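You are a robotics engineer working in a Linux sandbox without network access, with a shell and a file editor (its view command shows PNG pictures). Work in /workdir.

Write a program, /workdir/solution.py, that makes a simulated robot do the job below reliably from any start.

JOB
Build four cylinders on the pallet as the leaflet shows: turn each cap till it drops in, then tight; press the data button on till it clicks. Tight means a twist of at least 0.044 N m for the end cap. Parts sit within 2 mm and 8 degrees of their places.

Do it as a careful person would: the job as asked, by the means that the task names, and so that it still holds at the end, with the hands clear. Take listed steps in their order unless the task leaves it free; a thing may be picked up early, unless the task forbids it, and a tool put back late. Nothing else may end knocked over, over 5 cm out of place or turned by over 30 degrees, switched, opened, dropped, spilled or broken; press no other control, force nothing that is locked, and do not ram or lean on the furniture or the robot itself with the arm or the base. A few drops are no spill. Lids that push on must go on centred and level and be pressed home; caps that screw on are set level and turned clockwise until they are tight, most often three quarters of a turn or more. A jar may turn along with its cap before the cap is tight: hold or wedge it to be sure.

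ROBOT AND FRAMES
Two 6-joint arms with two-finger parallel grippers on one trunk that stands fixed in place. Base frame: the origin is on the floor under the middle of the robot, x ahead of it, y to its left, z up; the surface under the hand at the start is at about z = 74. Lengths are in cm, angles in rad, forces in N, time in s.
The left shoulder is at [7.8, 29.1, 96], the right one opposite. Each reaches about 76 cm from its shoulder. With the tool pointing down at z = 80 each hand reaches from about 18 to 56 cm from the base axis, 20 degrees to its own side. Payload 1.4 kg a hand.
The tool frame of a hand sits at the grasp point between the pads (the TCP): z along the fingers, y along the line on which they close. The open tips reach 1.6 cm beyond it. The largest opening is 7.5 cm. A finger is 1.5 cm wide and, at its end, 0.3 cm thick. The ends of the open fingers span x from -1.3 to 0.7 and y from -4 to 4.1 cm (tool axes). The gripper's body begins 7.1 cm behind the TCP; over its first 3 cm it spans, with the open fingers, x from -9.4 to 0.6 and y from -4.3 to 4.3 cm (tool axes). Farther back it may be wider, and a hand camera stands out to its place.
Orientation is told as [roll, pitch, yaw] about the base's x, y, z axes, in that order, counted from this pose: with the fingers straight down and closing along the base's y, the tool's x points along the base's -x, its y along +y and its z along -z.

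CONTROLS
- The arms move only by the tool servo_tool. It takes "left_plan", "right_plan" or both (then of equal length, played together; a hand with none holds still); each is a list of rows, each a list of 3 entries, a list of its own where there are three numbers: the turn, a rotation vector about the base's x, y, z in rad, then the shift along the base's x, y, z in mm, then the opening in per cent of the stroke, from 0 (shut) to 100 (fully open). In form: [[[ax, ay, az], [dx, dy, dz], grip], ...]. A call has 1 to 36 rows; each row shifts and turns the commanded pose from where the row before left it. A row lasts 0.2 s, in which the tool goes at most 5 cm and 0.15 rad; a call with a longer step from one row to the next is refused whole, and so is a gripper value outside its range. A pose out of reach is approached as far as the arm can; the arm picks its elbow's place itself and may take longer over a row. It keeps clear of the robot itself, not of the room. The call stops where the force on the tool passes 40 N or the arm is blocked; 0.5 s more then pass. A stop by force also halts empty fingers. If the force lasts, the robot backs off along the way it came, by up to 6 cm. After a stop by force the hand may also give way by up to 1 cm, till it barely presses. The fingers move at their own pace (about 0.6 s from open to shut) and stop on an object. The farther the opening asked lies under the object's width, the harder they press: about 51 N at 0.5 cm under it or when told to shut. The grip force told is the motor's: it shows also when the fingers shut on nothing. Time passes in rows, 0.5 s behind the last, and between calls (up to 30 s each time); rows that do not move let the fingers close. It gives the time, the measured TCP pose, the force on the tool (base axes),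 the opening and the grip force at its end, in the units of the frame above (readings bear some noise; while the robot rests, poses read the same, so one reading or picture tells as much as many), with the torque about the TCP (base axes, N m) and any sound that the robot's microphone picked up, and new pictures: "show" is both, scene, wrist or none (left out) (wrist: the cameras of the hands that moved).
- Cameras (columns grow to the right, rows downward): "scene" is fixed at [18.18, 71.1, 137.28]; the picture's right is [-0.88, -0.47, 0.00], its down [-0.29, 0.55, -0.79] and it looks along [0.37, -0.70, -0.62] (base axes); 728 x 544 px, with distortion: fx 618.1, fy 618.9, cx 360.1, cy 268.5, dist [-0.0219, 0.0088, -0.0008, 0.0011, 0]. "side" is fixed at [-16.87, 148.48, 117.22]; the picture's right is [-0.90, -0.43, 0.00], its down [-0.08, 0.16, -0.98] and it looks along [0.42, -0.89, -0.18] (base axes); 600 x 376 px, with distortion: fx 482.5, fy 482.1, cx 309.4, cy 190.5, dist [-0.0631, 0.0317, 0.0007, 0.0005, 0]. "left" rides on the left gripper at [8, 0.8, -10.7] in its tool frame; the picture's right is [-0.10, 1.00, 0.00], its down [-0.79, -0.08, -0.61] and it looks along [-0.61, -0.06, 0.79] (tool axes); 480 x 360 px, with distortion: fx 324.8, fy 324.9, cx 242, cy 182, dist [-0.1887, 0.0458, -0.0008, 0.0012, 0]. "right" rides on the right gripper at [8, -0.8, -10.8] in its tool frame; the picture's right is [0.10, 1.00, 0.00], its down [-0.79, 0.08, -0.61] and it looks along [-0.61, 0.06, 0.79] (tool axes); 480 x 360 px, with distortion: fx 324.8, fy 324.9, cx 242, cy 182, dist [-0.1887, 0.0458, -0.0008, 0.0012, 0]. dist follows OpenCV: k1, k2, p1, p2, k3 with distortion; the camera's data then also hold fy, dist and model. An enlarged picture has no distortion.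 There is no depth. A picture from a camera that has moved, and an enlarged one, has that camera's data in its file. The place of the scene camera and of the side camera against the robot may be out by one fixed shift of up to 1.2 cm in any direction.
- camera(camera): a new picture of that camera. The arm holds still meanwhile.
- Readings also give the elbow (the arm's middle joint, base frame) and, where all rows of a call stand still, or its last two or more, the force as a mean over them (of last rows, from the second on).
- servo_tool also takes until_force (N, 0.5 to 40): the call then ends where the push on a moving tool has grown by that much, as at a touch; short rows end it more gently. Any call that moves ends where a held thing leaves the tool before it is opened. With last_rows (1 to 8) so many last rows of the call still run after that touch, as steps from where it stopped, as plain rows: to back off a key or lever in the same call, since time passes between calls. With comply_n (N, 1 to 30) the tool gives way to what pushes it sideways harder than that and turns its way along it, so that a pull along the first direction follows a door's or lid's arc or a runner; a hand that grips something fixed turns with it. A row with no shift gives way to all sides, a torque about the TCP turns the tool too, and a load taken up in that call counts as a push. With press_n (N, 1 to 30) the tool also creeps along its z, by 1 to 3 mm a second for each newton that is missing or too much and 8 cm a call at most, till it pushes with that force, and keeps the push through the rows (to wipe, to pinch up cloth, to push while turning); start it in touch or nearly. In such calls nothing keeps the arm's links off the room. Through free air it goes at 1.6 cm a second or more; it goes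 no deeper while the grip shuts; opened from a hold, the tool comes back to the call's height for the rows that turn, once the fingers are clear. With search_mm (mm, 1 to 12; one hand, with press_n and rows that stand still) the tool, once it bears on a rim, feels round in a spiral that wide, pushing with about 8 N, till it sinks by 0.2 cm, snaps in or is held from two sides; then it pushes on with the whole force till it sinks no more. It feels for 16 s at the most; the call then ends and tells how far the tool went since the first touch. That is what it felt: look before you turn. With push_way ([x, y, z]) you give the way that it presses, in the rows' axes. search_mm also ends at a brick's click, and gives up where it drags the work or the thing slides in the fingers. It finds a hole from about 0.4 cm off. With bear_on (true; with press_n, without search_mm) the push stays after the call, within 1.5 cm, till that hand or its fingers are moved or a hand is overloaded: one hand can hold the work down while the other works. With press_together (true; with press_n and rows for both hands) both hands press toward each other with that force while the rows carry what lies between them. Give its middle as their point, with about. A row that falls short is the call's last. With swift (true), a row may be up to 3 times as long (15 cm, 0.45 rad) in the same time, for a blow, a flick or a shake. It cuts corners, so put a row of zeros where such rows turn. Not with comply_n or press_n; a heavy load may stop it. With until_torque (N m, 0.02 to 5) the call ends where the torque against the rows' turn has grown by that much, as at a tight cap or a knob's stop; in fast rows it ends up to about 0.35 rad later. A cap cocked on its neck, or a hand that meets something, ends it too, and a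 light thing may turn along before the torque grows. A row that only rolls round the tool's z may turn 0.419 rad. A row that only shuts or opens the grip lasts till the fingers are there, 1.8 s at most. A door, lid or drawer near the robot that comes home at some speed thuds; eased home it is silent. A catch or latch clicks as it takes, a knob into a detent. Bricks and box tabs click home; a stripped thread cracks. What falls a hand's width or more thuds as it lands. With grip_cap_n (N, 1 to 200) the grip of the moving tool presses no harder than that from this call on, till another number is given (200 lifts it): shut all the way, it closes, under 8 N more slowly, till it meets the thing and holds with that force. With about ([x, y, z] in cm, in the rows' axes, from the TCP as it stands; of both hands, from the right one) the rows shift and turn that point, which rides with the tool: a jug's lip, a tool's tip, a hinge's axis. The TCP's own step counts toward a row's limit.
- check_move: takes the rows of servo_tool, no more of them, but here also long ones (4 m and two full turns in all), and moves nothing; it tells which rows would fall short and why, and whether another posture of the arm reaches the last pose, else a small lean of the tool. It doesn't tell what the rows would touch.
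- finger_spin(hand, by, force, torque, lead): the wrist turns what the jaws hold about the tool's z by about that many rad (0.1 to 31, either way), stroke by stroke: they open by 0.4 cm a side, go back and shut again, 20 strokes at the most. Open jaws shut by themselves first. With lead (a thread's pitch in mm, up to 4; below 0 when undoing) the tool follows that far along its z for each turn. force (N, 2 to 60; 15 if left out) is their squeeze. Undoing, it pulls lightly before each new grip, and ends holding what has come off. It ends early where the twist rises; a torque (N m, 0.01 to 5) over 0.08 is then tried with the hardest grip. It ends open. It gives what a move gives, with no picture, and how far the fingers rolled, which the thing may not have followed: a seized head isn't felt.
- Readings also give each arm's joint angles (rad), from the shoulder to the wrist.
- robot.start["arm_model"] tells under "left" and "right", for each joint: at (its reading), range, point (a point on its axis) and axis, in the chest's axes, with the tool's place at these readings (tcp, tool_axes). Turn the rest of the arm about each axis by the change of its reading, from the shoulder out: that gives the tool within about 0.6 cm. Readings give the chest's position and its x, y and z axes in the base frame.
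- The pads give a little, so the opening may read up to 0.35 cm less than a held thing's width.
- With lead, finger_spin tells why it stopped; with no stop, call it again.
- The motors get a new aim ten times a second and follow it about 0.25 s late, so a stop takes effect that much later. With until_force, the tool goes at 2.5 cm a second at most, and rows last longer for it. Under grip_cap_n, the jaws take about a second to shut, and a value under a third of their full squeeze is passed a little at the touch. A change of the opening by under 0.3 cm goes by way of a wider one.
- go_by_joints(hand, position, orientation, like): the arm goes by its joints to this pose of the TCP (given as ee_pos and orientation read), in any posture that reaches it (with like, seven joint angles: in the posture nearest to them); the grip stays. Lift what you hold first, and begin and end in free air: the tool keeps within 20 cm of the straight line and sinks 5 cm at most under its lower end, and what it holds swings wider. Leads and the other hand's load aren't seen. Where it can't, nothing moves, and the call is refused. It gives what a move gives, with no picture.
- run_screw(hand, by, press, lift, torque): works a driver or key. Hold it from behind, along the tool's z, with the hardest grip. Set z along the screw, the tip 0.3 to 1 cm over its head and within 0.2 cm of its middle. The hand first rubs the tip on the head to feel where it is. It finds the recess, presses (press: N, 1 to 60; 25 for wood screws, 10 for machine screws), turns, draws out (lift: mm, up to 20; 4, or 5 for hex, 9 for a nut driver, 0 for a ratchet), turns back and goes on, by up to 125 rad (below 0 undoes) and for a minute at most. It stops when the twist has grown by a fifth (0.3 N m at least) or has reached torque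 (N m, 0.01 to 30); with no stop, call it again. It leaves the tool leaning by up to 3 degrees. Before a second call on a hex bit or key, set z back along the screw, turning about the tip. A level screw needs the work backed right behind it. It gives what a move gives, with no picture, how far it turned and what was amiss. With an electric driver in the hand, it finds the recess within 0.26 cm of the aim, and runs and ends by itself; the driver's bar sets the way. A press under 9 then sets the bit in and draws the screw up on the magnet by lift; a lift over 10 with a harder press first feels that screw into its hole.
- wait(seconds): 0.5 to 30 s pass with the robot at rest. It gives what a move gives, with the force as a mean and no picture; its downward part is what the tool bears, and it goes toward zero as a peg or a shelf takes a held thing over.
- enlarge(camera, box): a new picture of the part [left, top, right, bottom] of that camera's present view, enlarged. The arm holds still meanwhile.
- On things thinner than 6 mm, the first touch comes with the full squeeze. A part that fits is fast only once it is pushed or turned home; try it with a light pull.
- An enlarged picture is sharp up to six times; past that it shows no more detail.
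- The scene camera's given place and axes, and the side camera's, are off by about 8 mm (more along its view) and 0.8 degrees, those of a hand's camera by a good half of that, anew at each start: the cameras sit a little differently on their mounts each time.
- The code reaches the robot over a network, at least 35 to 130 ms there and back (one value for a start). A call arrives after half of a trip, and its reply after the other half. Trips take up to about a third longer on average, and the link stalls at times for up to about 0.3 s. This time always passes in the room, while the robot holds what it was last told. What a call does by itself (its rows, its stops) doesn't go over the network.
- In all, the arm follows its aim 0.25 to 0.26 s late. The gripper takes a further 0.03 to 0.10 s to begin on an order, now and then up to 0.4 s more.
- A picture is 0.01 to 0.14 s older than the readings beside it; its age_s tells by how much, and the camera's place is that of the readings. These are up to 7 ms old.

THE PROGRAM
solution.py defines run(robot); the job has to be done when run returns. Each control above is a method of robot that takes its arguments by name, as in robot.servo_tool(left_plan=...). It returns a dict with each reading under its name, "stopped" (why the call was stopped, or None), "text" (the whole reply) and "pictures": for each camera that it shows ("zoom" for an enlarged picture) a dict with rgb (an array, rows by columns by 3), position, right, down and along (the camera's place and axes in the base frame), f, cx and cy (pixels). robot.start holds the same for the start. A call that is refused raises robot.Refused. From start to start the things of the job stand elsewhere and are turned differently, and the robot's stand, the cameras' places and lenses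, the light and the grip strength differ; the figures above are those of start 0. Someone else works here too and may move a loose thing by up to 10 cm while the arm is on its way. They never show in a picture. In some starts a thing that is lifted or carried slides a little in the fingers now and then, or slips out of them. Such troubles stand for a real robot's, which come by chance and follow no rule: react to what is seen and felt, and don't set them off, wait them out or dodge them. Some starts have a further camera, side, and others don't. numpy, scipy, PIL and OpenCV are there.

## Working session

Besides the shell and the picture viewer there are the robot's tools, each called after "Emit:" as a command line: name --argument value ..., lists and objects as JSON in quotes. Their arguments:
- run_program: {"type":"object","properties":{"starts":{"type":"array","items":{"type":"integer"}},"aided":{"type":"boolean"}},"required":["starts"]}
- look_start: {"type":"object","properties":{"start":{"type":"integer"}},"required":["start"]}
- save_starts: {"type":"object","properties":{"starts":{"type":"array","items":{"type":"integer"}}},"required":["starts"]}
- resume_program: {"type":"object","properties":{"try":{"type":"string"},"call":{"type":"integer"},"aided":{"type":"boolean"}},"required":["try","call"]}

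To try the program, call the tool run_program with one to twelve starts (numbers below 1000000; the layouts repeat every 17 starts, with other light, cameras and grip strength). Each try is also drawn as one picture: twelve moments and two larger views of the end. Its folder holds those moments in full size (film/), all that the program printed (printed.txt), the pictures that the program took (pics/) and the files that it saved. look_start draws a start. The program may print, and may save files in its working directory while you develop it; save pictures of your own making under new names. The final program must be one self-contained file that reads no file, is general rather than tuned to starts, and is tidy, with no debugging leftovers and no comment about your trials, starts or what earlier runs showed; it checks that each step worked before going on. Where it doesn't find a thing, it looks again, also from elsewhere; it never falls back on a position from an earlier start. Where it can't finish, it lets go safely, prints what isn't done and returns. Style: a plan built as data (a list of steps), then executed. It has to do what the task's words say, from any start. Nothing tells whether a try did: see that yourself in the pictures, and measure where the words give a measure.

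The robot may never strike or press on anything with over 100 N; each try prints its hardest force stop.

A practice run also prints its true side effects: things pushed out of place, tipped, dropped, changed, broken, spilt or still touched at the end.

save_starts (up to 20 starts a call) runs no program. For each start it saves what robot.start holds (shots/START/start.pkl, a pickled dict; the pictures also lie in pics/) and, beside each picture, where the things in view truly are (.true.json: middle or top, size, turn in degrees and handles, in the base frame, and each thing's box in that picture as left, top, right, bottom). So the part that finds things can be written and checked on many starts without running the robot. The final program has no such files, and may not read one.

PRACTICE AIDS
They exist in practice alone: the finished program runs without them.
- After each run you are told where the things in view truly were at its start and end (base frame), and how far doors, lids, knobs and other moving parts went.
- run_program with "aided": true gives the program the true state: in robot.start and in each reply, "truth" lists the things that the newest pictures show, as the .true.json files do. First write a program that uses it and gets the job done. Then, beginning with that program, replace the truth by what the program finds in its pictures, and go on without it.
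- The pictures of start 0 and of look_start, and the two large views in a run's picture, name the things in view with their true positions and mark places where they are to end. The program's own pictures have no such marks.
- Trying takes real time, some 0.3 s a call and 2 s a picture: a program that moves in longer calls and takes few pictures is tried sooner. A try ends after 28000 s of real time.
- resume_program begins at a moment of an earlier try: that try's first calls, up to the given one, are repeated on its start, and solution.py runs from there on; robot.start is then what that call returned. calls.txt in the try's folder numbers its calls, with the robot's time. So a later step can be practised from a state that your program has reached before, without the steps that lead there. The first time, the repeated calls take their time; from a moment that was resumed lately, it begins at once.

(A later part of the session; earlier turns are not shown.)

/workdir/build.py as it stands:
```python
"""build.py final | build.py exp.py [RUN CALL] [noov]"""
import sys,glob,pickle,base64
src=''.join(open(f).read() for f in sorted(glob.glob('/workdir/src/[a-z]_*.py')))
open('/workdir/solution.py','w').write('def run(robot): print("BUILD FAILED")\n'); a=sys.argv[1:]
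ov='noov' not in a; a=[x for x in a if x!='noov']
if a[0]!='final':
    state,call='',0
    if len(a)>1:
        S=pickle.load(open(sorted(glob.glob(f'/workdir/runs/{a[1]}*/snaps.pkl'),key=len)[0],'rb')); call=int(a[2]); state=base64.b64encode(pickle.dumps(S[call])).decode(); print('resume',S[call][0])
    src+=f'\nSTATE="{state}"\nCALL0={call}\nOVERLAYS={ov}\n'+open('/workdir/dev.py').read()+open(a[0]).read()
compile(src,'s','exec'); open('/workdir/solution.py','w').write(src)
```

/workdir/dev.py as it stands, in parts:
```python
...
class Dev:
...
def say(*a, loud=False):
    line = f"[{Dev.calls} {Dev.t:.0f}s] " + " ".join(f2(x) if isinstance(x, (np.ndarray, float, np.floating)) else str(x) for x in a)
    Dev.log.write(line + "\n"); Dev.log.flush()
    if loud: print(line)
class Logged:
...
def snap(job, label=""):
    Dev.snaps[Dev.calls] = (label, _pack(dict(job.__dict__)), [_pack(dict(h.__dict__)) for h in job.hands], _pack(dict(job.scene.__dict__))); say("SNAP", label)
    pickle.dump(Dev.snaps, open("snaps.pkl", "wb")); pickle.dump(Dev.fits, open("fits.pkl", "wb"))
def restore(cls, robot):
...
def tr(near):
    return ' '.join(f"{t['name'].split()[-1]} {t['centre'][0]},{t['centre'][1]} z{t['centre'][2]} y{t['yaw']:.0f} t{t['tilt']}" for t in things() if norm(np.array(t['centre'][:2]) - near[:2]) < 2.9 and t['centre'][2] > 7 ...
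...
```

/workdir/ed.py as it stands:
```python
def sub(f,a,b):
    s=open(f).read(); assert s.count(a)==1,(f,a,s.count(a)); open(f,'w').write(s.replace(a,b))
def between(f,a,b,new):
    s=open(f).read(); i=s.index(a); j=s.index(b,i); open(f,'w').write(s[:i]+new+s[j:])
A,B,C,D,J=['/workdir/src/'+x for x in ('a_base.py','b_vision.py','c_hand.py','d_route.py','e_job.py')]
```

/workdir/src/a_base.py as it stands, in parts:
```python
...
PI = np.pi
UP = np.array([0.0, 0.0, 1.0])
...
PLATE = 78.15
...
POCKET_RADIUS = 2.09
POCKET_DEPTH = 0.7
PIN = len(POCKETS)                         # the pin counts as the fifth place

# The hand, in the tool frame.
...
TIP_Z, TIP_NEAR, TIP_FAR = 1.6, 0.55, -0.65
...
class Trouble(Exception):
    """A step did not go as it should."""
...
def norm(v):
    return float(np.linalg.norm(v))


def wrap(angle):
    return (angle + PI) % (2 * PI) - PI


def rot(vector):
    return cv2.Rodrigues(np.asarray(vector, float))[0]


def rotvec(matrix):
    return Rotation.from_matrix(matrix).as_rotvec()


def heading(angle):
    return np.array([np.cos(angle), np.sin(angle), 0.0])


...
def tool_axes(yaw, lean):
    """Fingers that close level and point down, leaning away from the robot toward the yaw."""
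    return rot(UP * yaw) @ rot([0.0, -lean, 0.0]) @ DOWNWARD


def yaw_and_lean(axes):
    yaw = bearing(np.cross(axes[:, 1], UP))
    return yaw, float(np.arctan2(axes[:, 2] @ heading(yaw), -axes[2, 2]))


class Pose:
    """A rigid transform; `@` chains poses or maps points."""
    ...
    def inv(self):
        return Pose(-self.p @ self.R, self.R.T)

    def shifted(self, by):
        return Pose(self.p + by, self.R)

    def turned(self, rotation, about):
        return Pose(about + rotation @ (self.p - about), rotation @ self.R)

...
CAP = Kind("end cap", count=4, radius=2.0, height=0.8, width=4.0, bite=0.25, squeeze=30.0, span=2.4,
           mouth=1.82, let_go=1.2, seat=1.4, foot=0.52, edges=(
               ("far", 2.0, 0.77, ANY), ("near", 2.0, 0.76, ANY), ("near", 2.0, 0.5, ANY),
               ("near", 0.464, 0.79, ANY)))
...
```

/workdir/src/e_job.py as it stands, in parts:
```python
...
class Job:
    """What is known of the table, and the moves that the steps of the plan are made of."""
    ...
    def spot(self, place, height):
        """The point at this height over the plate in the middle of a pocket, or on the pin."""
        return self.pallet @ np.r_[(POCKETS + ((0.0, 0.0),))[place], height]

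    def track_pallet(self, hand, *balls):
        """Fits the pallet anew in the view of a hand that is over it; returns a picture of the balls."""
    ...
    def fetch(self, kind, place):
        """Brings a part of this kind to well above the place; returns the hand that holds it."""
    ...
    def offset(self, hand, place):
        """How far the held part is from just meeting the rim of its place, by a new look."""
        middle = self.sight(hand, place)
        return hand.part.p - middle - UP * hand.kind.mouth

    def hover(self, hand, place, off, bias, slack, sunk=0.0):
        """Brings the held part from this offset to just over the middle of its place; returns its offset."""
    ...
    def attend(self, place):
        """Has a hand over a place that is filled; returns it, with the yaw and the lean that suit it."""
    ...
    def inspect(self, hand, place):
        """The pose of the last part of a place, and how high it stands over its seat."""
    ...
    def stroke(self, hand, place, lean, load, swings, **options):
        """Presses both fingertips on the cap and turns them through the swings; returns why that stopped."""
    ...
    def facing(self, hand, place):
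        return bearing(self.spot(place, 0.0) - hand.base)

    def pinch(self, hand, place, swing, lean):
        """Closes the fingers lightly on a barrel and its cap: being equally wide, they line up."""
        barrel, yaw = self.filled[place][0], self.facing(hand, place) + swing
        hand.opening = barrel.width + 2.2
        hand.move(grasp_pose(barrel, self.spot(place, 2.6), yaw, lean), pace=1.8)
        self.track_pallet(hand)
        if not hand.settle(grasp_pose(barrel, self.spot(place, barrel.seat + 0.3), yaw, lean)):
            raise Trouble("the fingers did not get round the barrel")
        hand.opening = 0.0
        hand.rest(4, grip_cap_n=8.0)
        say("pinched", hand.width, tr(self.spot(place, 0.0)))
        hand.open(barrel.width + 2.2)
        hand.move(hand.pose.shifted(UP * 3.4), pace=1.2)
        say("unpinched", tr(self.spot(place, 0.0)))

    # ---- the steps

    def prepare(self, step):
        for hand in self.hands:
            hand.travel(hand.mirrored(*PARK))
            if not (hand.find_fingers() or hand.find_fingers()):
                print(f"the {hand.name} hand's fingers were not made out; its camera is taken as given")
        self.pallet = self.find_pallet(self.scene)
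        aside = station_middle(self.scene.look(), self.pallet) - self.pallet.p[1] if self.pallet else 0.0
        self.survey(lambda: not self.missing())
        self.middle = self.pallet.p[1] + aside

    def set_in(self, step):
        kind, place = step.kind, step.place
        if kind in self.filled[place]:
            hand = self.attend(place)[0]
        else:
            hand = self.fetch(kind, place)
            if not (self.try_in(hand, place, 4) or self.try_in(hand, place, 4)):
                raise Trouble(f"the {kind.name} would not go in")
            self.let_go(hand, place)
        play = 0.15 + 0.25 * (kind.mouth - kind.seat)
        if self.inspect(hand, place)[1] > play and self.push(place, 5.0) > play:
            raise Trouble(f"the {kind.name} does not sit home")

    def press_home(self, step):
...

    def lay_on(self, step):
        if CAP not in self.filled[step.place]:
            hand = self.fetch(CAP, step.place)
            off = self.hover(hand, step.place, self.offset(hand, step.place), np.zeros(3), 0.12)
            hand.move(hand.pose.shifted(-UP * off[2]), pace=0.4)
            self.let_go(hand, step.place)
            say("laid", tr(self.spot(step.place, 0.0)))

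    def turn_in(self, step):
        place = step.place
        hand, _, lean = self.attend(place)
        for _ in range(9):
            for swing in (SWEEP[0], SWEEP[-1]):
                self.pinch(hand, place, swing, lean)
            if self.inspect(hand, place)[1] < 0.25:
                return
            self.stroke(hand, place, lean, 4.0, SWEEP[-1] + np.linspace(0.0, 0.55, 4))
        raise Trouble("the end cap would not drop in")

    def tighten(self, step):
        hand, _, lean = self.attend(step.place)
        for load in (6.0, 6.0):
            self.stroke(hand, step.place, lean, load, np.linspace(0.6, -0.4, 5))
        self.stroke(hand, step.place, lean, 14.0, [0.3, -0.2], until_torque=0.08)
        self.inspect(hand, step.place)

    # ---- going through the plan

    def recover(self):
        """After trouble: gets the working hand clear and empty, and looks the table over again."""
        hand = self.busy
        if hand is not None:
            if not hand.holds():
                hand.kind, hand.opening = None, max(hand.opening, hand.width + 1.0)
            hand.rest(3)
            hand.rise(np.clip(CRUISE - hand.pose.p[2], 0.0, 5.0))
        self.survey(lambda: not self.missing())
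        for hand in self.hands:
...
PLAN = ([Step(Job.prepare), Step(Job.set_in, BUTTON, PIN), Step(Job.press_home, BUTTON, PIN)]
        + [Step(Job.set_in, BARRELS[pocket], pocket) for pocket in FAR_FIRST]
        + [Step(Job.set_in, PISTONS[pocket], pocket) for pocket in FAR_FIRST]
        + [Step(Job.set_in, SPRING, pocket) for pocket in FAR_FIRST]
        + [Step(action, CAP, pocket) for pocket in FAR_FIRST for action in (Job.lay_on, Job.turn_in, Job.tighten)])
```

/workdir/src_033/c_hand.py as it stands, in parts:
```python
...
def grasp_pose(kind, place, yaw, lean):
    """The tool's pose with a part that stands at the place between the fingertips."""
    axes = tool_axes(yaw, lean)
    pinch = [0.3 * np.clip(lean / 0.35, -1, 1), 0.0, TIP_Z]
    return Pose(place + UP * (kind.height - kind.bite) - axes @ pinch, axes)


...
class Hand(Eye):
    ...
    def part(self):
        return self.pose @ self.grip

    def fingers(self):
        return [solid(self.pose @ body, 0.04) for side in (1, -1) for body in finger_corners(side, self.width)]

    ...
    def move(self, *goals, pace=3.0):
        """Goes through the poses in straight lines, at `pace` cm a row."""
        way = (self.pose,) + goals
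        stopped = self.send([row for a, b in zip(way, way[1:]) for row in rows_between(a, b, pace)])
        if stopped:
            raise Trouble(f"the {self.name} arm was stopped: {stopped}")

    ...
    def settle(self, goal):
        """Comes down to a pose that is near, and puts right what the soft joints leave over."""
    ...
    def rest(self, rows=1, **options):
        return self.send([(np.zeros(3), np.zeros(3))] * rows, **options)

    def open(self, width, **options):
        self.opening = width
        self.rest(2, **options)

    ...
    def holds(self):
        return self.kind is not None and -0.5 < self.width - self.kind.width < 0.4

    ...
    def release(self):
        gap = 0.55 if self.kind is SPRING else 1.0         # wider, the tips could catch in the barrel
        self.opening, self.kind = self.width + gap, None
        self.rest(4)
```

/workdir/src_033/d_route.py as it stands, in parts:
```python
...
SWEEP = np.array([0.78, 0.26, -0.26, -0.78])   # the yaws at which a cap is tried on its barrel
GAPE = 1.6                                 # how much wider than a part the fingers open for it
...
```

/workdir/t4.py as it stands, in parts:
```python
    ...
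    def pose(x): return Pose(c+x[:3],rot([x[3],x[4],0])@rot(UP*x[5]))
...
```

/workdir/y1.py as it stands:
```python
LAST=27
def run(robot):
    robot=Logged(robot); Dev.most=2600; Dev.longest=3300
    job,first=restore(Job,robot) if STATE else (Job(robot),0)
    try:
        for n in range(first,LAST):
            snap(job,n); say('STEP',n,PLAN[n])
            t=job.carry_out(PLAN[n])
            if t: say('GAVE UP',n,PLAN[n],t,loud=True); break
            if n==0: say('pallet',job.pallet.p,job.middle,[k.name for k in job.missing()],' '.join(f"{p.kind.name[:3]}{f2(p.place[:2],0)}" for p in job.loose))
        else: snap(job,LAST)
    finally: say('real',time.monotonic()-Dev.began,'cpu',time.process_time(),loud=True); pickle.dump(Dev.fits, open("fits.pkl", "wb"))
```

```bash
cd /workdir; grep -E "STEP|laid|unpinched|inspect|turned|TROUBLE" runs/034_start5/log.txt | sed -E 's/\[-?[0-9.]+, -?[0-9.]+, -?[0-9.]+\] \[-?[0-9.]+, -?[0-9.]+, -?[0-9.]+\]//; s/end cap //; s/ [0-9]+s\]/]/' | awk '/inspect/{if(p!~/unpinched/){p=$0;next}} /turned -(9|10|20|21)\./{p=$0;next} /unpinched/{p=$0;next} {print; p=$0}' | cut -c1-150 | sed -n '22,170p'
```

```text
[874] TROUBLE the would not drop in
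[898] inspect [0.06,-0.11,0.51] [-4.87,2.52] 0.96 80 barrel 41.6,-3.5 z78.7 y-150 t0
[907] turned -31.37 [-0.37,-0.18,0.06]  barrel 41.6,-3.5 z78.7 y-145 t0 None
[925] inspect [-0.03,-0.05,0.54] [-5.41,1.89] 0.93 81 barrel 41.5,-3.4 z78.7 y-143 t0
[934] turned -31.75 [-0.26,-0.16,-0.06]  barrel 41.6,-3.5 z78.8 y-140 t0 None
[951] inspect [-0.04,-0.07,0.56] [-5.27,1.52] 0.94 81 barrel 41.5,-3.5 z78.7 y-141 t0
[960] turned -31.44 [-0.31,-0.22,-0.03]  barrel 41.5,-3.5 z78.8 y-134 t0 None
[977] inspect [-0.03,-0.12,0.6] [-5.21,0.66] 0.95 81 barrel 41.5,-3.5 z78.7 y-134 t0
[986] turned -31.86 [-0.34,-0.0,-0.03]  barrel 41.5,-3.5 z78.7 y-127 t0 None
[1004] inspect [-0.01,-0.06,0.51] [-5.6,0.32] 0.9 81 barrel 41.5,-3.5 z78.7 y-127 t0
[1013] turned -31.59 [-0.2,0.01,-0.04]  barrel 41.5,-3.5 z78.7 y-123 t0 None
[1031] inspect [-0.02,-0.05,0.55] [-5.68,-0.58] 0.95 81 barrel 41.5,-3.6 z78.7 y-123 t0
[1040] turned -31.21 [0.2,-0.01,0.06]  barrel 41.4,-3.6 z78.7 y-122 t0 None
[1058] inspect [-0.0,-0.04,0.5] [-5.12,-0.83] 0.95 80 barrel 41.4,-3.6 z78.7 y-122 t0
[1067] turned -31.5 [0.33,0.16,0.04]  barrel 41.4,-3.6 z78.7 y-121 t0 None
[1086] inspect [0.0,-0.08,0.51] [-5.25,-0.94] 0.92 80 barrel 41.4,-3.6 z78.7 y-119 t0
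[1095] turned -31.5 [0.21,0.18,0.04]  barrel 41.4,-3.6 z78.7 y-113 t0 None
[1113] inspect [-0.08,-0.04,0.57] [-5.27,-1.98] 0.9 81 barrel 41.4,-3.6 z78.7 y-110 t0
[1122] turned -31.73 [0.18,-0.06,-0.21]  barrel 41.4,-3.6 z78.7 y-109 t0 None
[1123] TROUBLE the would not drop in
[1146] inspect [-0.11,0.0,0.18] [-1.12,0.45] 0.84 80 barrel 41.5,-3.6 z78.7 y-110 t0
[1146] STEP 17 at pocket 1
[1155] turned 13.6 [-0.26,0.02,-0.04]  barrel 41.5,-3.6 z78.7 y-110 t0 None
[1156] turned 28.27 [-0.21,-0.06,-0.01]  barrel 41.5,-3.6 z78.7 y-111 t0 None
[1157] turned 42.3 [-0.23,-0.08,-0.08]  barrel 41.5,-3.6 z78.7 y-111 t0 None
[1158] turned 56.72 [-0.15,-0.03,-0.02]  barrel 41.5,-3.5 z78.7 y-115 t0 None
[1166] turned 13.54 [-0.26,0.1,-0.03]  barrel 41.5,-3.5 z78.7 y-118 t0 None
[1167] turned 28.62 [-0.21,-0.09,0.03]  barrel 41.4,-3.5 z78.7 y-125 t0 None
[1168] turned 43.52 [-0.08,-0.06,-0.03]  barrel 41.4,-3.5 z78.7 y-126 t0 None
[1169] turned 56.99 [0.13,-0.05,-0.04]  barrel 41.4,-3.5 z78.7 y-127 t0 None
[1177] turned 1.38 [-0.14,0.1,0.27]  barrel 41.5,-3.5 z78.7 y-127 t0 stopped in row 3 (right hand): the torque grew by the amount asked; the commanded
[1180] STEP 18 at pocket 3
[1199] laid barrel 41.5,-14.6 z78.7 y-175 t0 cap 41.5,-14.5 z80.4 y-105 t0
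[1199] STEP 19 at pocket 3
[1218] inspect [0.04,-0.0,0.36] [-1.41,-1.18] 0.81 80 barrel 41.5,-14.7 z78.7 y-174 t0 cap 41.5,-14.7 z80.4 y-104 t0
[1227] turned -31.45 [-0.1,-0.07,-0.01]  barrel 41.5,-14.7 z78.7 y-174 t0 cap 41.4,-14.9 z80.3 y-97 t3 None
[1245] inspect [-0.1,-0.19,0.57] [-1.46,5.07] 0.8 80 barrel 41.5,-14.7 z78.7 y-176 t0 cap 41.5,-14.9 z80.3 y-97 t5
[1254] turned -31.19 [-0.1,-0.05,0.11]  barrel 41.4,-14.7 z78.7 y-164 t0 cap 41.5,-14.8 z80.3 y-83 t1 None
[1272] inspect [-0.04,-0.1,0.35] [-2.63,3.95] 0.95 80 barrel 41.4,-14.6 z78.7 y-164 t0 cap 41.4,-14.8 z80.3 y-81 t5
[1281] turned -31.5 [-0.27,0.01,0.03]  barrel 41.4,-14.7 z78.7 y-163 t0 cap 41.4,-14.8 z80.3 y-75 t2 None
[1300] inspect [0.15,-0.05,0.41] [-4.99,3.8] 0.94 81 barrel 41.5,-14.7 z78.7 y-163 t0 cap 41.7,-14.8 z80.4 y-76 t7
[1309] turned -31.5 [-0.24,-0.04,-0.02]  barrel 41.5,-14.7 z78.7 y-155 t0 cap 41.7,-14.9 z80.3 y-64 t4 None
[1328] inspect [0.13,-0.16,0.35] [-4.09,3.34] 0.94 80 barrel 41.6,-14.7 z78.7 y-155 t0 cap 41.6,-14.8 z80.3 y-62 t6
[1337] turned -31.73 [-0.43,0.02,-0.04]  barrel 41.5,-14.7 z78.7 y-152 t0 cap 41.7,-14.9 z80.3 y-57 t3 None
[1356] inspect [0.09,-0.13,0.46] [-4.23,3.43] 0.88 80 barrel 41.5,-14.7 z78.7 y-152 t0 cap 41.6,-14.8 z80.3 y-58 t6
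[1365] turned -31.69 [-0.31,-0.01,-0.02]  barrel 41.6,-14.7 z78.7 y-149 t0 cap 41.7,-14.8 z80.4 y-49 t2 None
[1383] inspect [0.07,-0.09,0.33] [-4.8,2.52] 0.89 80 barrel 41.5,-14.7 z78.7 y-147 t0 cap 41.6,-14.8 z80.3 y-47 t6
[1392] turned -31.44 [-0.37,-0.01,-0.06]  barrel 41.5,-14.7 z78.8 y-144 t0 cap 41.6,-14.8 z80.3 y-42 t4 None
[1411] inspect [0.16,-0.04,0.41] [-4.89,1.91] 0.94 80 barrel 41.6,-14.7 z78.7 y-144 t0 cap 41.7,-14.8 z80.3 y-43 t6
[1420] turned -31.57 [-0.07,0.03,-0.04]  barrel 41.5,-14.7 z78.7 y-142 t0 cap 41.6,-14.8 z80.3 y-38 t5 None
[1438] inspect [0.05,0.07,0.4] [-6.22,0.88] 0.94 81 barrel 41.4,-14.6 z78.7 y-139 t0 cap 41.6,-14.7 z80.3 y-36 t6
[1447] turned -30.98 [0.32,0.03,-0.01]  barrel 41.4,-14.6 z78.7 y-138 t0 cap 41.5,-14.7 z80.3 y-32 t5 None
[1448] TROUBLE the would not drop in
[1470] inspect [0.14,-0.0,0.41] [-5.5,0.81] 0.94 81 barrel 41.6,-14.6 z78.7 y-138 t0 cap 41.7,-14.7 z80.3 y-29 t5
[1479] turned -31.49 [0.19,0.25,0.03]  barrel 41.4,-14.7 z78.7 y-133 t0 cap 41.6,-14.8 z80.3 y-24 t6 None
[1498] inspect [0.05,-0.0,0.37] [-5.78,0.3] 0.93 81 barrel 41.4,-14.7 z78.7 y-134 t0 cap 41.6,-14.7 z80.3 y-24 t5
[1507] turned -31.67 [0.43,0.09,0.06]  barrel 41.4,-14.7 z78.7 y-133 t0 cap 41.6,-14.7 z80.3 y-22 t5 None
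[1527] inspect [0.14,-0.05,0.33] [-5.61,0.28] 0.91 80 barrel 41.5,-14.8 z78.7 y-134 t0 cap 41.6,-14.8 z80.3 y-23 t5
[1536] turned -31.59 [0.49,0.13,0.04]  barrel 41.5,-14.8 z78.7 y-133 t0 cap 41.6,-14.8 z80.3 y-21 t5 None
[1555] inspect [0.09,-0.02,0.39] [-5.71,0.16] 0.89 81 barrel 41.5,-14.7 z78.7 y-133 t0 cap 41.6,-14.8 z80.3 y-21 t5
[1564] turned -31.14 [0.61,0.01,0.11]  barrel 41.5,-14.7 z78.7 y-133 t0 cap 41.6,-14.8 z80.3 y-18 t6 None
[1583] inspect [0.13,-0.03,0.39] [-5.65,-0.51] 0.93 81 barrel 41.5,-14.8 z78.7 y-131 t0 cap 41.7,-14.8 z80.3 y-16 t5
[1592] turned -31.08 [0.57,0.08,0.08]  barrel 41.5,-14.8 z78.7 y-130 t0 cap 41.7,-14.8 z80.3 y-9 t6 None
[1610] inspect [0.13,0.07,0.4] [-5.97,-0.99] 0.91 81 barrel 41.6,-14.6 z78.7 y-130 t0 cap 41.7,-14.6 z80.3 y-8 t5
[1619] turned -31.62 [0.52,0.08,0.01]  barrel 41.5,-14.6 z78.7 y-129 t0 cap 41.6,-14.6 z80.3 y-5 t5 None
[1637] inspect [0.14,-0.01,0.39] [-5.83,-1.57] 0.9 81 barrel 41.6,-14.7 z78.7 y-129 t0 cap 41.7,-14.8 z80.3 y-4 t6
[1646] turned -31.22 [0.56,0.14,0.09]  barrel 41.5,-14.8 z78.7 y-129 t0 cap 41.7,-14.8 z80.3 y1 t5 None
[1667] inspect [0.07,-0.01,0.45] [-5.91,-1.22] 0.94 80 barrel 41.5,-14.8 z78.7 y-130 t0 cap 41.6,-14.8 z80.3 y0 t6
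[1676] turned -31.73 [0.33,0.18,0.1]  barrel 41.5,-14.8 z78.7 y-129 t0 cap 41.6,-14.9 z80.3 y9 t6 None
[1695] inspect [0.12,0.05,0.41] [-4.54,-1.99] 0.85 80 barrel 41.6,-14.8 z78.7 y-128 t0 cap 41.7,-14.8 z80.3 y9 t5
[1704] turned -31.19 [0.54,0.11,0.1]  barrel 41.5,-14.8 z78.7 y-127 t0 cap 41.6,-14.8 z80.3 y12 t5 None
[1705] TROUBLE the would not drop in
[1728] inspect [0.03,0.07,0.5] [-5.27,-2.85] 0.84 80 barrel 41.5,-14.9 z78.7 y-126 t0 cap 41.6,-14.8 z80.3 y15 t5
[1737] turned -31.61 [0.44,0.2,0.1]  barrel 41.5,-14.9 z78.7 y-126 t0 cap 41.6,-14.9 z80.3 y22 t6 None
[1755] inspect [-0.01,-0.01,0.14] [-0.82,-0.31] 0.82 80 barrel 41.6,-14.8 z78.7 y-125 t0 cap 41.6,-14.8 z80.0 y23 t0
[1755] STEP 20 at pocket 3
[1764] turned 13.71 [-0.23,-0.08,-0.01]  barrel 41.6,-14.8 z78.7 y-125 t0 cap 41.6,-14.8 z80.0 y9 t0 None
[1765] turned 28.35 [-0.25,-0.16,-0.02]  barrel 41.6,-14.8 z78.7 y-126 t0 cap 41.6,-14.8 z80.0 y-5 t0 None
[1766] turned 42.45 [-0.3,-0.12,-0.04]  barrel 41.6,-14.8 z78.7 y-127 t0 cap 41.6,-14.8 z80.0 y-19 t0 None
[1767] turned 56.59 [-0.15,-0.14,-0.04]  barrel 41.6,-14.8 z78.7 y-128 t0 cap 41.6,-14.8 z80.0 y-25 t0 None
[1775] turned 13.55 [-0.18,-0.01,0.02]  barrel 41.6,-14.7 z78.7 y-134 t0 cap 41.6,-14.7 z80.0 y-31 t0 None
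[1776] turned 28.55 [-0.13,0.14,-0.0]  barrel 41.6,-14.7 z78.7 y-136 t0 cap 41.6,-14.7 z80.0 y-32 t0 None
[1777] turned 43.14 [0.01,-0.04,0.02]  barrel 41.6,-14.7 z78.7 y-139 t0 cap 41.6,-14.7 z80.0 y-36 t0 None
[1778] turned 57.31 [0.21,-0.07,0.05]  barrel 41.6,-14.7 z78.7 y-141 t0 cap 41.6,-14.7 z80.0 y-37 t0 None
[1786] turned 0.63 [-0.01,-0.09,0.23]  barrel 41.6,-14.7 z78.7 y-144 t0 cap 41.6,-14.7 z80.0 y-40 t0 stopped in row 2 (right hand): the torque grew by
[1789] STEP 21 at pocket 4
[1811] laid barrel 35.0,-3.7 z78.7 y171 t0 cap 35.0,-3.6 z80.4 y140 t0
[1811] STEP 22 at pocket 4
[1828] inspect [-0.06,-0.04,0.48] [-0.77,-0.5] 0.8 80 barrel 34.9,-3.8 z78.7 y171 t0 cap 34.9,-3.7 z80.4 y140 t0
[1837] turned -31.42 [0.29,0.19,0.05]  barrel 34.8,-3.7 z78.7 y174 t0 cap 34.8,-3.7 z80.4 y159 t1 None
[1855] inspect [-0.02,-0.06,0.53] [-0.41,0.3] 0.78 80 barrel 35.0,-3.8 z78.7 y174 t0 cap 35.0,-3.8 z80.4 y159 t0
[1864] turned -31.09 [0.2,0.16,0.0]  barrel 35.0,-3.8 z78.7 y176 t0 cap 35.0,-3.8 z80.4 y178 t0 None
[1882] inspect [-0.21,-0.07,0.35] [4.11,-0.3] 0.74 80 barrel 35.0,-3.8 z78.7 y174 t0 cap 34.8,-3.7 z80.3 y173 t6
[1891] turned -31.15 [0.4,0.18,0.06]  barrel 34.9,-3.7 z78.7 y178 t0 cap 34.7,-3.8 z80.3 y-180 t6 None
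[1909] inspect [-0.16,-0.08,0.35] [3.97,0.61] 0.74 80 barrel 34.9,-3.8 z78.7 y-180 t0 cap 34.7,-3.8 z80.3 y-177 t5
[1918] turned -31.11 [0.31,0.21,0.09]  barrel 34.9,-3.8 z78.7 y-178 t0 cap 34.8,-3.8 z80.3 y-169 t5 None
[1936] inspect [-0.13,-0.09,0.39] [4.17,1.31] 0.76 80 barrel 34.9,-3.8 z78.7 y-177 t0 cap 34.8,-3.8 z80.3 y-169 t6
[1945] turned -31.35 [0.19,0.15,0.13]  barrel 34.9,-3.8 z78.7 y-175 t0 cap 34.8,-3.9 z80.3 y-162 t5 None
[1963] inspect [-0.18,-0.06,0.35] [3.99,1.5] 0.72 80 barrel 34.8,-3.8 z78.7 y-175 t0 cap 34.7,-3.8 z80.3 y-163 t6
[1972] turned -31.4 [0.19,0.13,0.08]  barrel 34.8,-3.7 z78.7 y-173 t0 cap 34.7,-3.7 z80.3 y-155 t5 None
[1990] inspect [-0.08,-0.12,0.06] [0.47,-0.09] 0.46 80 barrel 34.8,-3.8 z78.7 y-174 t0 cap 34.6,-3.8 z80.4 y-151 t7
[1990] TROUBLE the is not seen on its place
[2014] inspect [-0.09,-0.18,0.39] [2.72,2.64] 0.76 80 barrel 34.9,-3.8 z78.7 y-175 t0 cap 34.8,-3.9 z80.3 y-151 t5
[2023] turned -31.6 [-0.18,-0.15,0.08]  barrel 35.0,-3.8 z78.7 y-170 t0 cap 34.9,-3.9 z80.3 y-143 t4 None
[2042] inspect [-0.04,-0.08,0.16] [-0.49,-0.33] 0.81 80 barrel 34.9,-3.9 z78.7 y-170 t0 cap 34.9,-3.9 z80.0 y-143 t0
[2042] STEP 23 at pocket 4
[2051] turned 13.33 [-0.17,-0.2,-0.04]  barrel 34.9,-3.9 z78.7 y-170 t0 cap 34.9,-3.9 z80.0 y-156 t0 None
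[2052] turned 27.89 [-0.19,-0.25,-0.02]  barrel 34.9,-3.9 z78.7 y-171 t0 cap 34.9,-3.9 z80.0 y-171 t0 None
[2053] turned 42.48 [-0.3,-0.28,-0.07]  barrel 34.9,-3.8 z78.7 y-171 t0 cap 34.9,-3.8 z80.0 y175 t0 None
[2054] turned 56.57 [-0.21,-0.18,-0.05]  barrel 34.9,-3.7 z78.7 y-175 t0 cap 34.9,-3.7 z80.0 y168 t0 None
[2062] turned 13.47 [-0.19,-0.09,0.05]  barrel 34.9,-3.7 z78.7 y177 t0 cap 34.9,-3.7 z80.0 y159 t0 None
[2063] turned 29.28 [-0.09,-0.07,0.03]  barrel 34.9,-3.7 z78.7 y175 t0 cap 34.9,-3.7 z80.0 y158 t0 None
[2064] turned 42.95 [-0.03,-0.03,0.03]  barrel 34.9,-3.7 z78.7 y174 t0 cap 34.9,-3.7 z80.0 y156 t0 None
[2065] turned 57.68 [0.13,-0.0,-0.02]  barrel 34.9,-3.7 z78.7 y172 t0 cap 34.9,-3.7 z80.0 y155 t0 None
[2073] turned 1.37 [-0.29,0.15,0.12]  barrel 34.9,-3.7 z78.7 y173 t0 cap 34.9,-3.7 z80.0 y155 t0 stopped in row 3 (right hand): the torque grew by the
[2076] STEP 24 at pocket 2
[2095] laid barrel 35.0,-14.8 z78.7 y51 t0 cap 35.0,-14.6 z80.3 y172 t6
[2095] STEP 25 at pocket 2
[2112] inspect [0.02,0.14,0.51] [-4.06,-3.77] 0.81 80 barrel 34.9,-15.0 z78.7 y50 t0 cap 35.0,-14.9 z80.3 y168 t6
[2121] turned -31.36 [0.22,0.14,0.1]  barrel 34.9,-15.0 z78.7 y52 t0 cap 34.9,-15.1 z80.4 y-174 t1 None
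[2139] inspect [-0.28,0.0,0.48] [4.65,1.31] 0.84 80 barrel 34.9,-15.0 z78.7 y53 t0 cap 34.8,-15.0 z80.3 y-169 t6
[2148] turned -31.3 [0.05,0.08,0.06]  barrel 34.9,-15.0 z78.7 y54 t0 cap 34.8,-15.0 z80.3 y-162 t5 None
[2167] inspect [-0.13,0.0,0.51] [3.96,2.24] 0.8 80 barrel 35.0,-15.0 z78.7 y52 t0 cap 34.9,-15.0 z80.3 y-162 t5
[2176] turned -31.87 [0.25,-0.1,-0.11]  barrel 35.0,-15.0 z78.7 y55 t0 cap 35.0,-15.0 z80.0 y-155 t0 None
[2194] inspect [-0.17,0.06,0.19] [-0.95,0.46] 0.84 80 barrel 34.9,-15.0 z78.7 y55 t0 cap 34.9,-15.0 z80.0 y-155 t0
[2194] STEP 26 at pocket 2
[2203] turned 13.45 [-0.22,0.04,-0.02]  barrel 34.9,-15.0 z78.7 y55 t0 cap 34.9,-15.0 z80.0 y-169 t0 None
[2204] turned 28.57 [-0.18,-0.12,-0.03]  barrel 34.9,-15.0 z78.7 y54 t0 cap 34.9,-15.0 z80.0 y176 t0 None
[2205] turned 42.41 [-0.2,-0.16,-0.03]  barrel 34.9,-15.0 z78.7 y53 t0 cap 35.0,-15.0 z80.0 y162 t0 None
[2206] turned 56.31 [-0.19,-0.07,-0.04]  barrel 35.0,-14.9 z78.7 y48 t0 cap 35.0,-14.9 z80.0 y154 t0 None
[2214] turned 13.23 [-0.15,-0.03,0.02]  barrel 35.0,-14.9 z78.7 y47 t0 cap 35.0,-14.9 z80.0 y152 t0 None
[2215] turned 28.79 [-0.17,-0.04,-0.02]  barrel 35.0,-14.9 z78.7 y45 t0 cap 35.0,-14.9 z80.0 y150 t0 None
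[2216] turned 42.76 [-0.17,-0.08,0.03]  barrel 35.0,-14.9 z78.7 y43 t0 cap 35.0,-14.9 z80.0 y148 t0 None
[2217] turned 57.29 [-0.03,-0.02,-0.0]  barrel 35.0,-14.9 z78.7 y42 t0 cap 35.0,-14.9 z80.0 y147 t0 None
[2225] turned 1.22 [-0.2,0.0,0.19]  barrel 35.0,-14.9 z78.7 y42 t0 cap 35.0,-14.9 z80.0 y148 t0 stopped in row 3 (right hand): the torque grew by the 
```

```bash
cd /workdir
python3 - <<'EOF'
exec(open('ed.py').read())
between(J,"    def pinch(","    # ---- the steps",'''    def pinch(self, hand, place, swing, lean):
        """Closes the fingers lightly on a barrel and its cap: being equally wide, they line up."""
        barrel, yaw = self.filled[place][0], self.facing(hand, place) + swing
        hand.opening = barrel.width + 2.2
        hand.move(grasp_pose(barrel, self.spot(place, 2.0), yaw, lean), pace=1.8)
        self.track_pallet(hand)
        if not hand.settle(grasp_pose(barrel, self.spot(place, barrel.seat + 0.3), yaw, lean)):
            raise Trouble("the fingers did not get round the barrel")
        hand.opening = 0.0
        hand.rest(4, grip_cap_n=8.0)
        say("pinched", hand.width, tr(self.spot(place, 0.0)))
        hand.open(barrel.width + 2.2)
        hand.move(hand.pose.shifted(UP * 2.6), pace=1.2)
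        say("unpinched", tr(self.spot(place, 0.0)))

    def lay_cap(self, hand, place):
        """Lays the held cap on the middle of its barrel and opens the fingers."""
        off = self.hover(hand, place, self.offset(hand, place), np.zeros(3), 0.1)
        hand.move(hand.pose.shifted(-UP * off[2]), pace=0.4)
        self.filled[place].append(CAP)
        hand.release()
        say("laid", tr(self.spot(place, 0.0)))

    def lift_cap(self, hand, place, cap, yaw, lean):
        """Takes the cap that lies on a barrel by its rim, and lifts it off; False if that fails."""
        axes = tool_axes(yaw, lean)
        rim = cap @ (UP * CAP.height) - UP * CAP.radius * abs(cap.axis @ axes[:, 1])
        rim[2] = max(rim[2] - 0.3, self.spot(place, BARREL_TOP + 0.17)[2])
        goal = Pose(rim - axes @ [0.3 * np.clip(lean / 0.35, -1, 1), 0.0, TIP_Z + 0.25 * np.tan(abs(lean))], axes)
        hand.opening = CAP.width + GAPE
        if norm(rotvec(axes @ hand.pose.R.T)) > 0.15:
            hand.move(goal.shifted(UP * 1.6), pace=1.8)
            self.track_pallet(hand)
        if not hand.settle(goal):
            return False
        hand.opening = CAP.width - 0.6
        hand.rest(4, grip_cap_n=CAP.squeeze)
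        say("regrip", hand.width, hand.pose.p - goal.p, rim[2] - PLATE, tr(self.spot(place, 0.0)))
        hand.kind, hand.grip = CAP, hand.pose.inv() @ cap
        if hand.holds():
            self.filled[place].pop()
            hand.move(hand.pose.shifted(UP * 1.0), pace=0.5)
            say("lifted", hand.width, tr(self.spot(place, 0.0)))
            return True
        hand.release()
        return False

''')
sub(A,"POCKET_DEPTH = 0.7\n","POCKET_DEPTH = 0.7\nBARREL_TOP = 1.8\n")
between(J,"    def lay_on(","    def tighten(",'''    def turn_in(self, step):
        """Tries the cap on its barrel, a twelfth of a turn farther each time, till it drops in."""
        place = step.place
        if CAP in self.filled[place]:
            hand, _, lean = self.attend(place)
        else:
            hand = self.fetch(CAP, place)
            lean = yaw_and_lean(hand.pose.R)[1]
            self.lay_cap(hand, place)
        for _ in range(9):
            cap, height = self.inspect(hand, place)
            swing = wrap(yaw_and_lean(hand.pose.R)[0] - self.facing(hand, place))
            if height > 0.25 and cap.tilt > 0.045:
                hand.move(hand.pose.shifted(UP * 1.5), pace=1.2)
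                for swing in sorted(SWEEP[[0, -1]], key=lambda end: abs(end - swing)):
                    self.pinch(hand, place, swing, lean)
                cap, height = self.inspect(hand, place)
            if height <= 0.25:
                hand.move(hand.pose.shifted(UP * 2.0), pace=1.2)
                return
            turn = min(range(len(SWEEP)), key=lambda turn: 0.02 * abs(SWEEP[turn] - swing) + (cap.tilt > 0.045)
                       * abs(cap.axis @ heading(self.facing(hand, place) + SWEEP[turn] + PI / 2)))
            if self.lift_cap(hand, place, cap, self.facing(hand, place) + SWEEP[turn], lean):
                onward = rot(UP * (SWEEP[(turn + 1) % len(SWEEP)] - SWEEP[turn]))
                hand.move(hand.pose.shifted(UP * 0.6), hand.pose.shifted(UP * 0.6).turned(onward, hand.part.p), pace=1.5)
                self.lay_cap(hand, place)
        raise Trouble("the end cap would not drop in")

''')
sub(J,"(Job.lay_on, Job.turn_in, Job.tighten)","(Job.turn_in, Job.tighten)")
sub('y1.py',"LAST=27","LAST=23")
EOF
cat > y2.py <<'EOF'
def run(robot):
    robot=Logged(robot); Dev.most=520; Dev.longest=900
    job,first=restore(Job,robot)
    job.loose=[p for p in job.loose if norm(p.place[:2]-[27.2,-28.2])>3]
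    try:
        for n in (15,17,19):
            snap(job,n); say('STEP',n,PLAN[n]); PLAN[n].action(job,PLAN[n]); pl=PLAN[n].place
            hand,_,lean=job.attend(pl)
            if n==15:
                say('FREE 14N .06'); job.stroke(hand,pl,lean,14.0,[0.3,-0.1],until_torque=0.06)
                say('6N'); job.stroke(hand,pl,lean,6.0,np.linspace(.6,-.4,4))
                for load in (10.,14.,20.):
                    say('LOAD',load); job.stroke(hand,pl,lean,load,np.linspace(.3,-.2,3))
                for tq in (.1,.14,.2):
                    say('TQ',tq); job.stroke(hand,pl,lean,14.0,[.3,-.1],until_torque=tq)
    finally: say('real',time.monotonic()-Dev.began,'cpu',time.process_time(),loud=True); pickle.dump(Dev.fits, open("fits.pkl", "wb"))
EOF
python3 build.py y2.py 033_start5 609
```

```text
resume 15
```

Emit:
resume_program --try "033_start5" --call 609 --aided true

```text
start 5: the program ran to its end; ended at 1107 s after 470 calls; force stops 0; side effects: none; picture: runs/035_start5/film.png
truly, at the start (base frame, cm): workpiece pallet middle [38.3, -8.9, 76.4], turned 0.0 degrees; wide-bore barrel middle [39.9, 7.8, 75.2], turned -160.0 degrees; large piston middle [20.5, -17.5, 75.1], turned -20.0 degrees; coil spring middle [46.7, 3.7, 74.8], turned 42.0 degrees; narrow-bore barrel middle [53.6, 9.8, 75.2], turned -147.0 degrees; small piston middle [30.5, 7.6, 75.1], turned -8.0 degrees; coil spring middle [38.9, -41.7, 74.8], turned 119.0 degrees; wide-bore barrel middle [20.7, -11.0, 75.2], turned 87.0 degrees; large piston middle [30.3, 13.0, 75.1], turned -146.0 degrees; coil spring middle [45.9, -21.5, 74.8], turned -101.0 degrees; narrow-bore barrel middle [50.4, -6.8, 75.2], turned 159.0 degrees; small piston middle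 [23.5, 10.9, 75.1], turned 93.0 degrees; coil spring middle [30.3, -33.9, 74.8], turned -22.0 degrees; end cap middle [40.8, -27.4, 74.4], turned -167.0 degrees; end cap middle [43.9, -36.0, 74.4], turned 108.0 degrees; end cap middle [51.5, -18.2, 74.4], turned 54.0 degrees
truly, at the end (base frame, cm): workpiece pallet middle [38.4, -8.8, 76.4], turned -1.0 degrees; wide-bore barrel middle [41.8, -3.3, 78.7], turned 132.0 degrees; large piston middle [35.0, -14.4, 78.8], turned -36.0 degrees; narrow-bore barrel middle [35.2, -3.2, 78.7], turned 167.0 degrees; coil spring middle [35.0, -14.4, 79.0], turned 136.0 degrees; wide-bore barrel middle [35.0, -14.4, 78.7], turned 50.0 degrees; large piston middle [41.8, -3.3, 78.8], turned 134.0 degrees; narrow-bore barrel middle [41.7, -14.4, 78.7], turned -176.0 degrees; small piston middle [35.3, -3.2, 78.8], turned 50.0 degrees; end cap middle [41.8, -3.3, 80.0], turned -111.0 degrees; end cap middle [35.2, -3.2, 80.0], turned 96.0 degrees; end cap middle [41.7, -14.4, 80.0], turned 121.0 degrees; end cap middle [26.4, -28.8, 74.4], turned -13.0 degrees; data button middle [38.4, -8.8, 78.9], turned 24.0 degrees; silencer middle [23.3, 37.7, 76.6], turned -90.0 degrees; silencer middle [23.3, 32.7, 76.6], turned -90.0 degrees
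[1079 1107s] real 765.83 cpu 46.24
```

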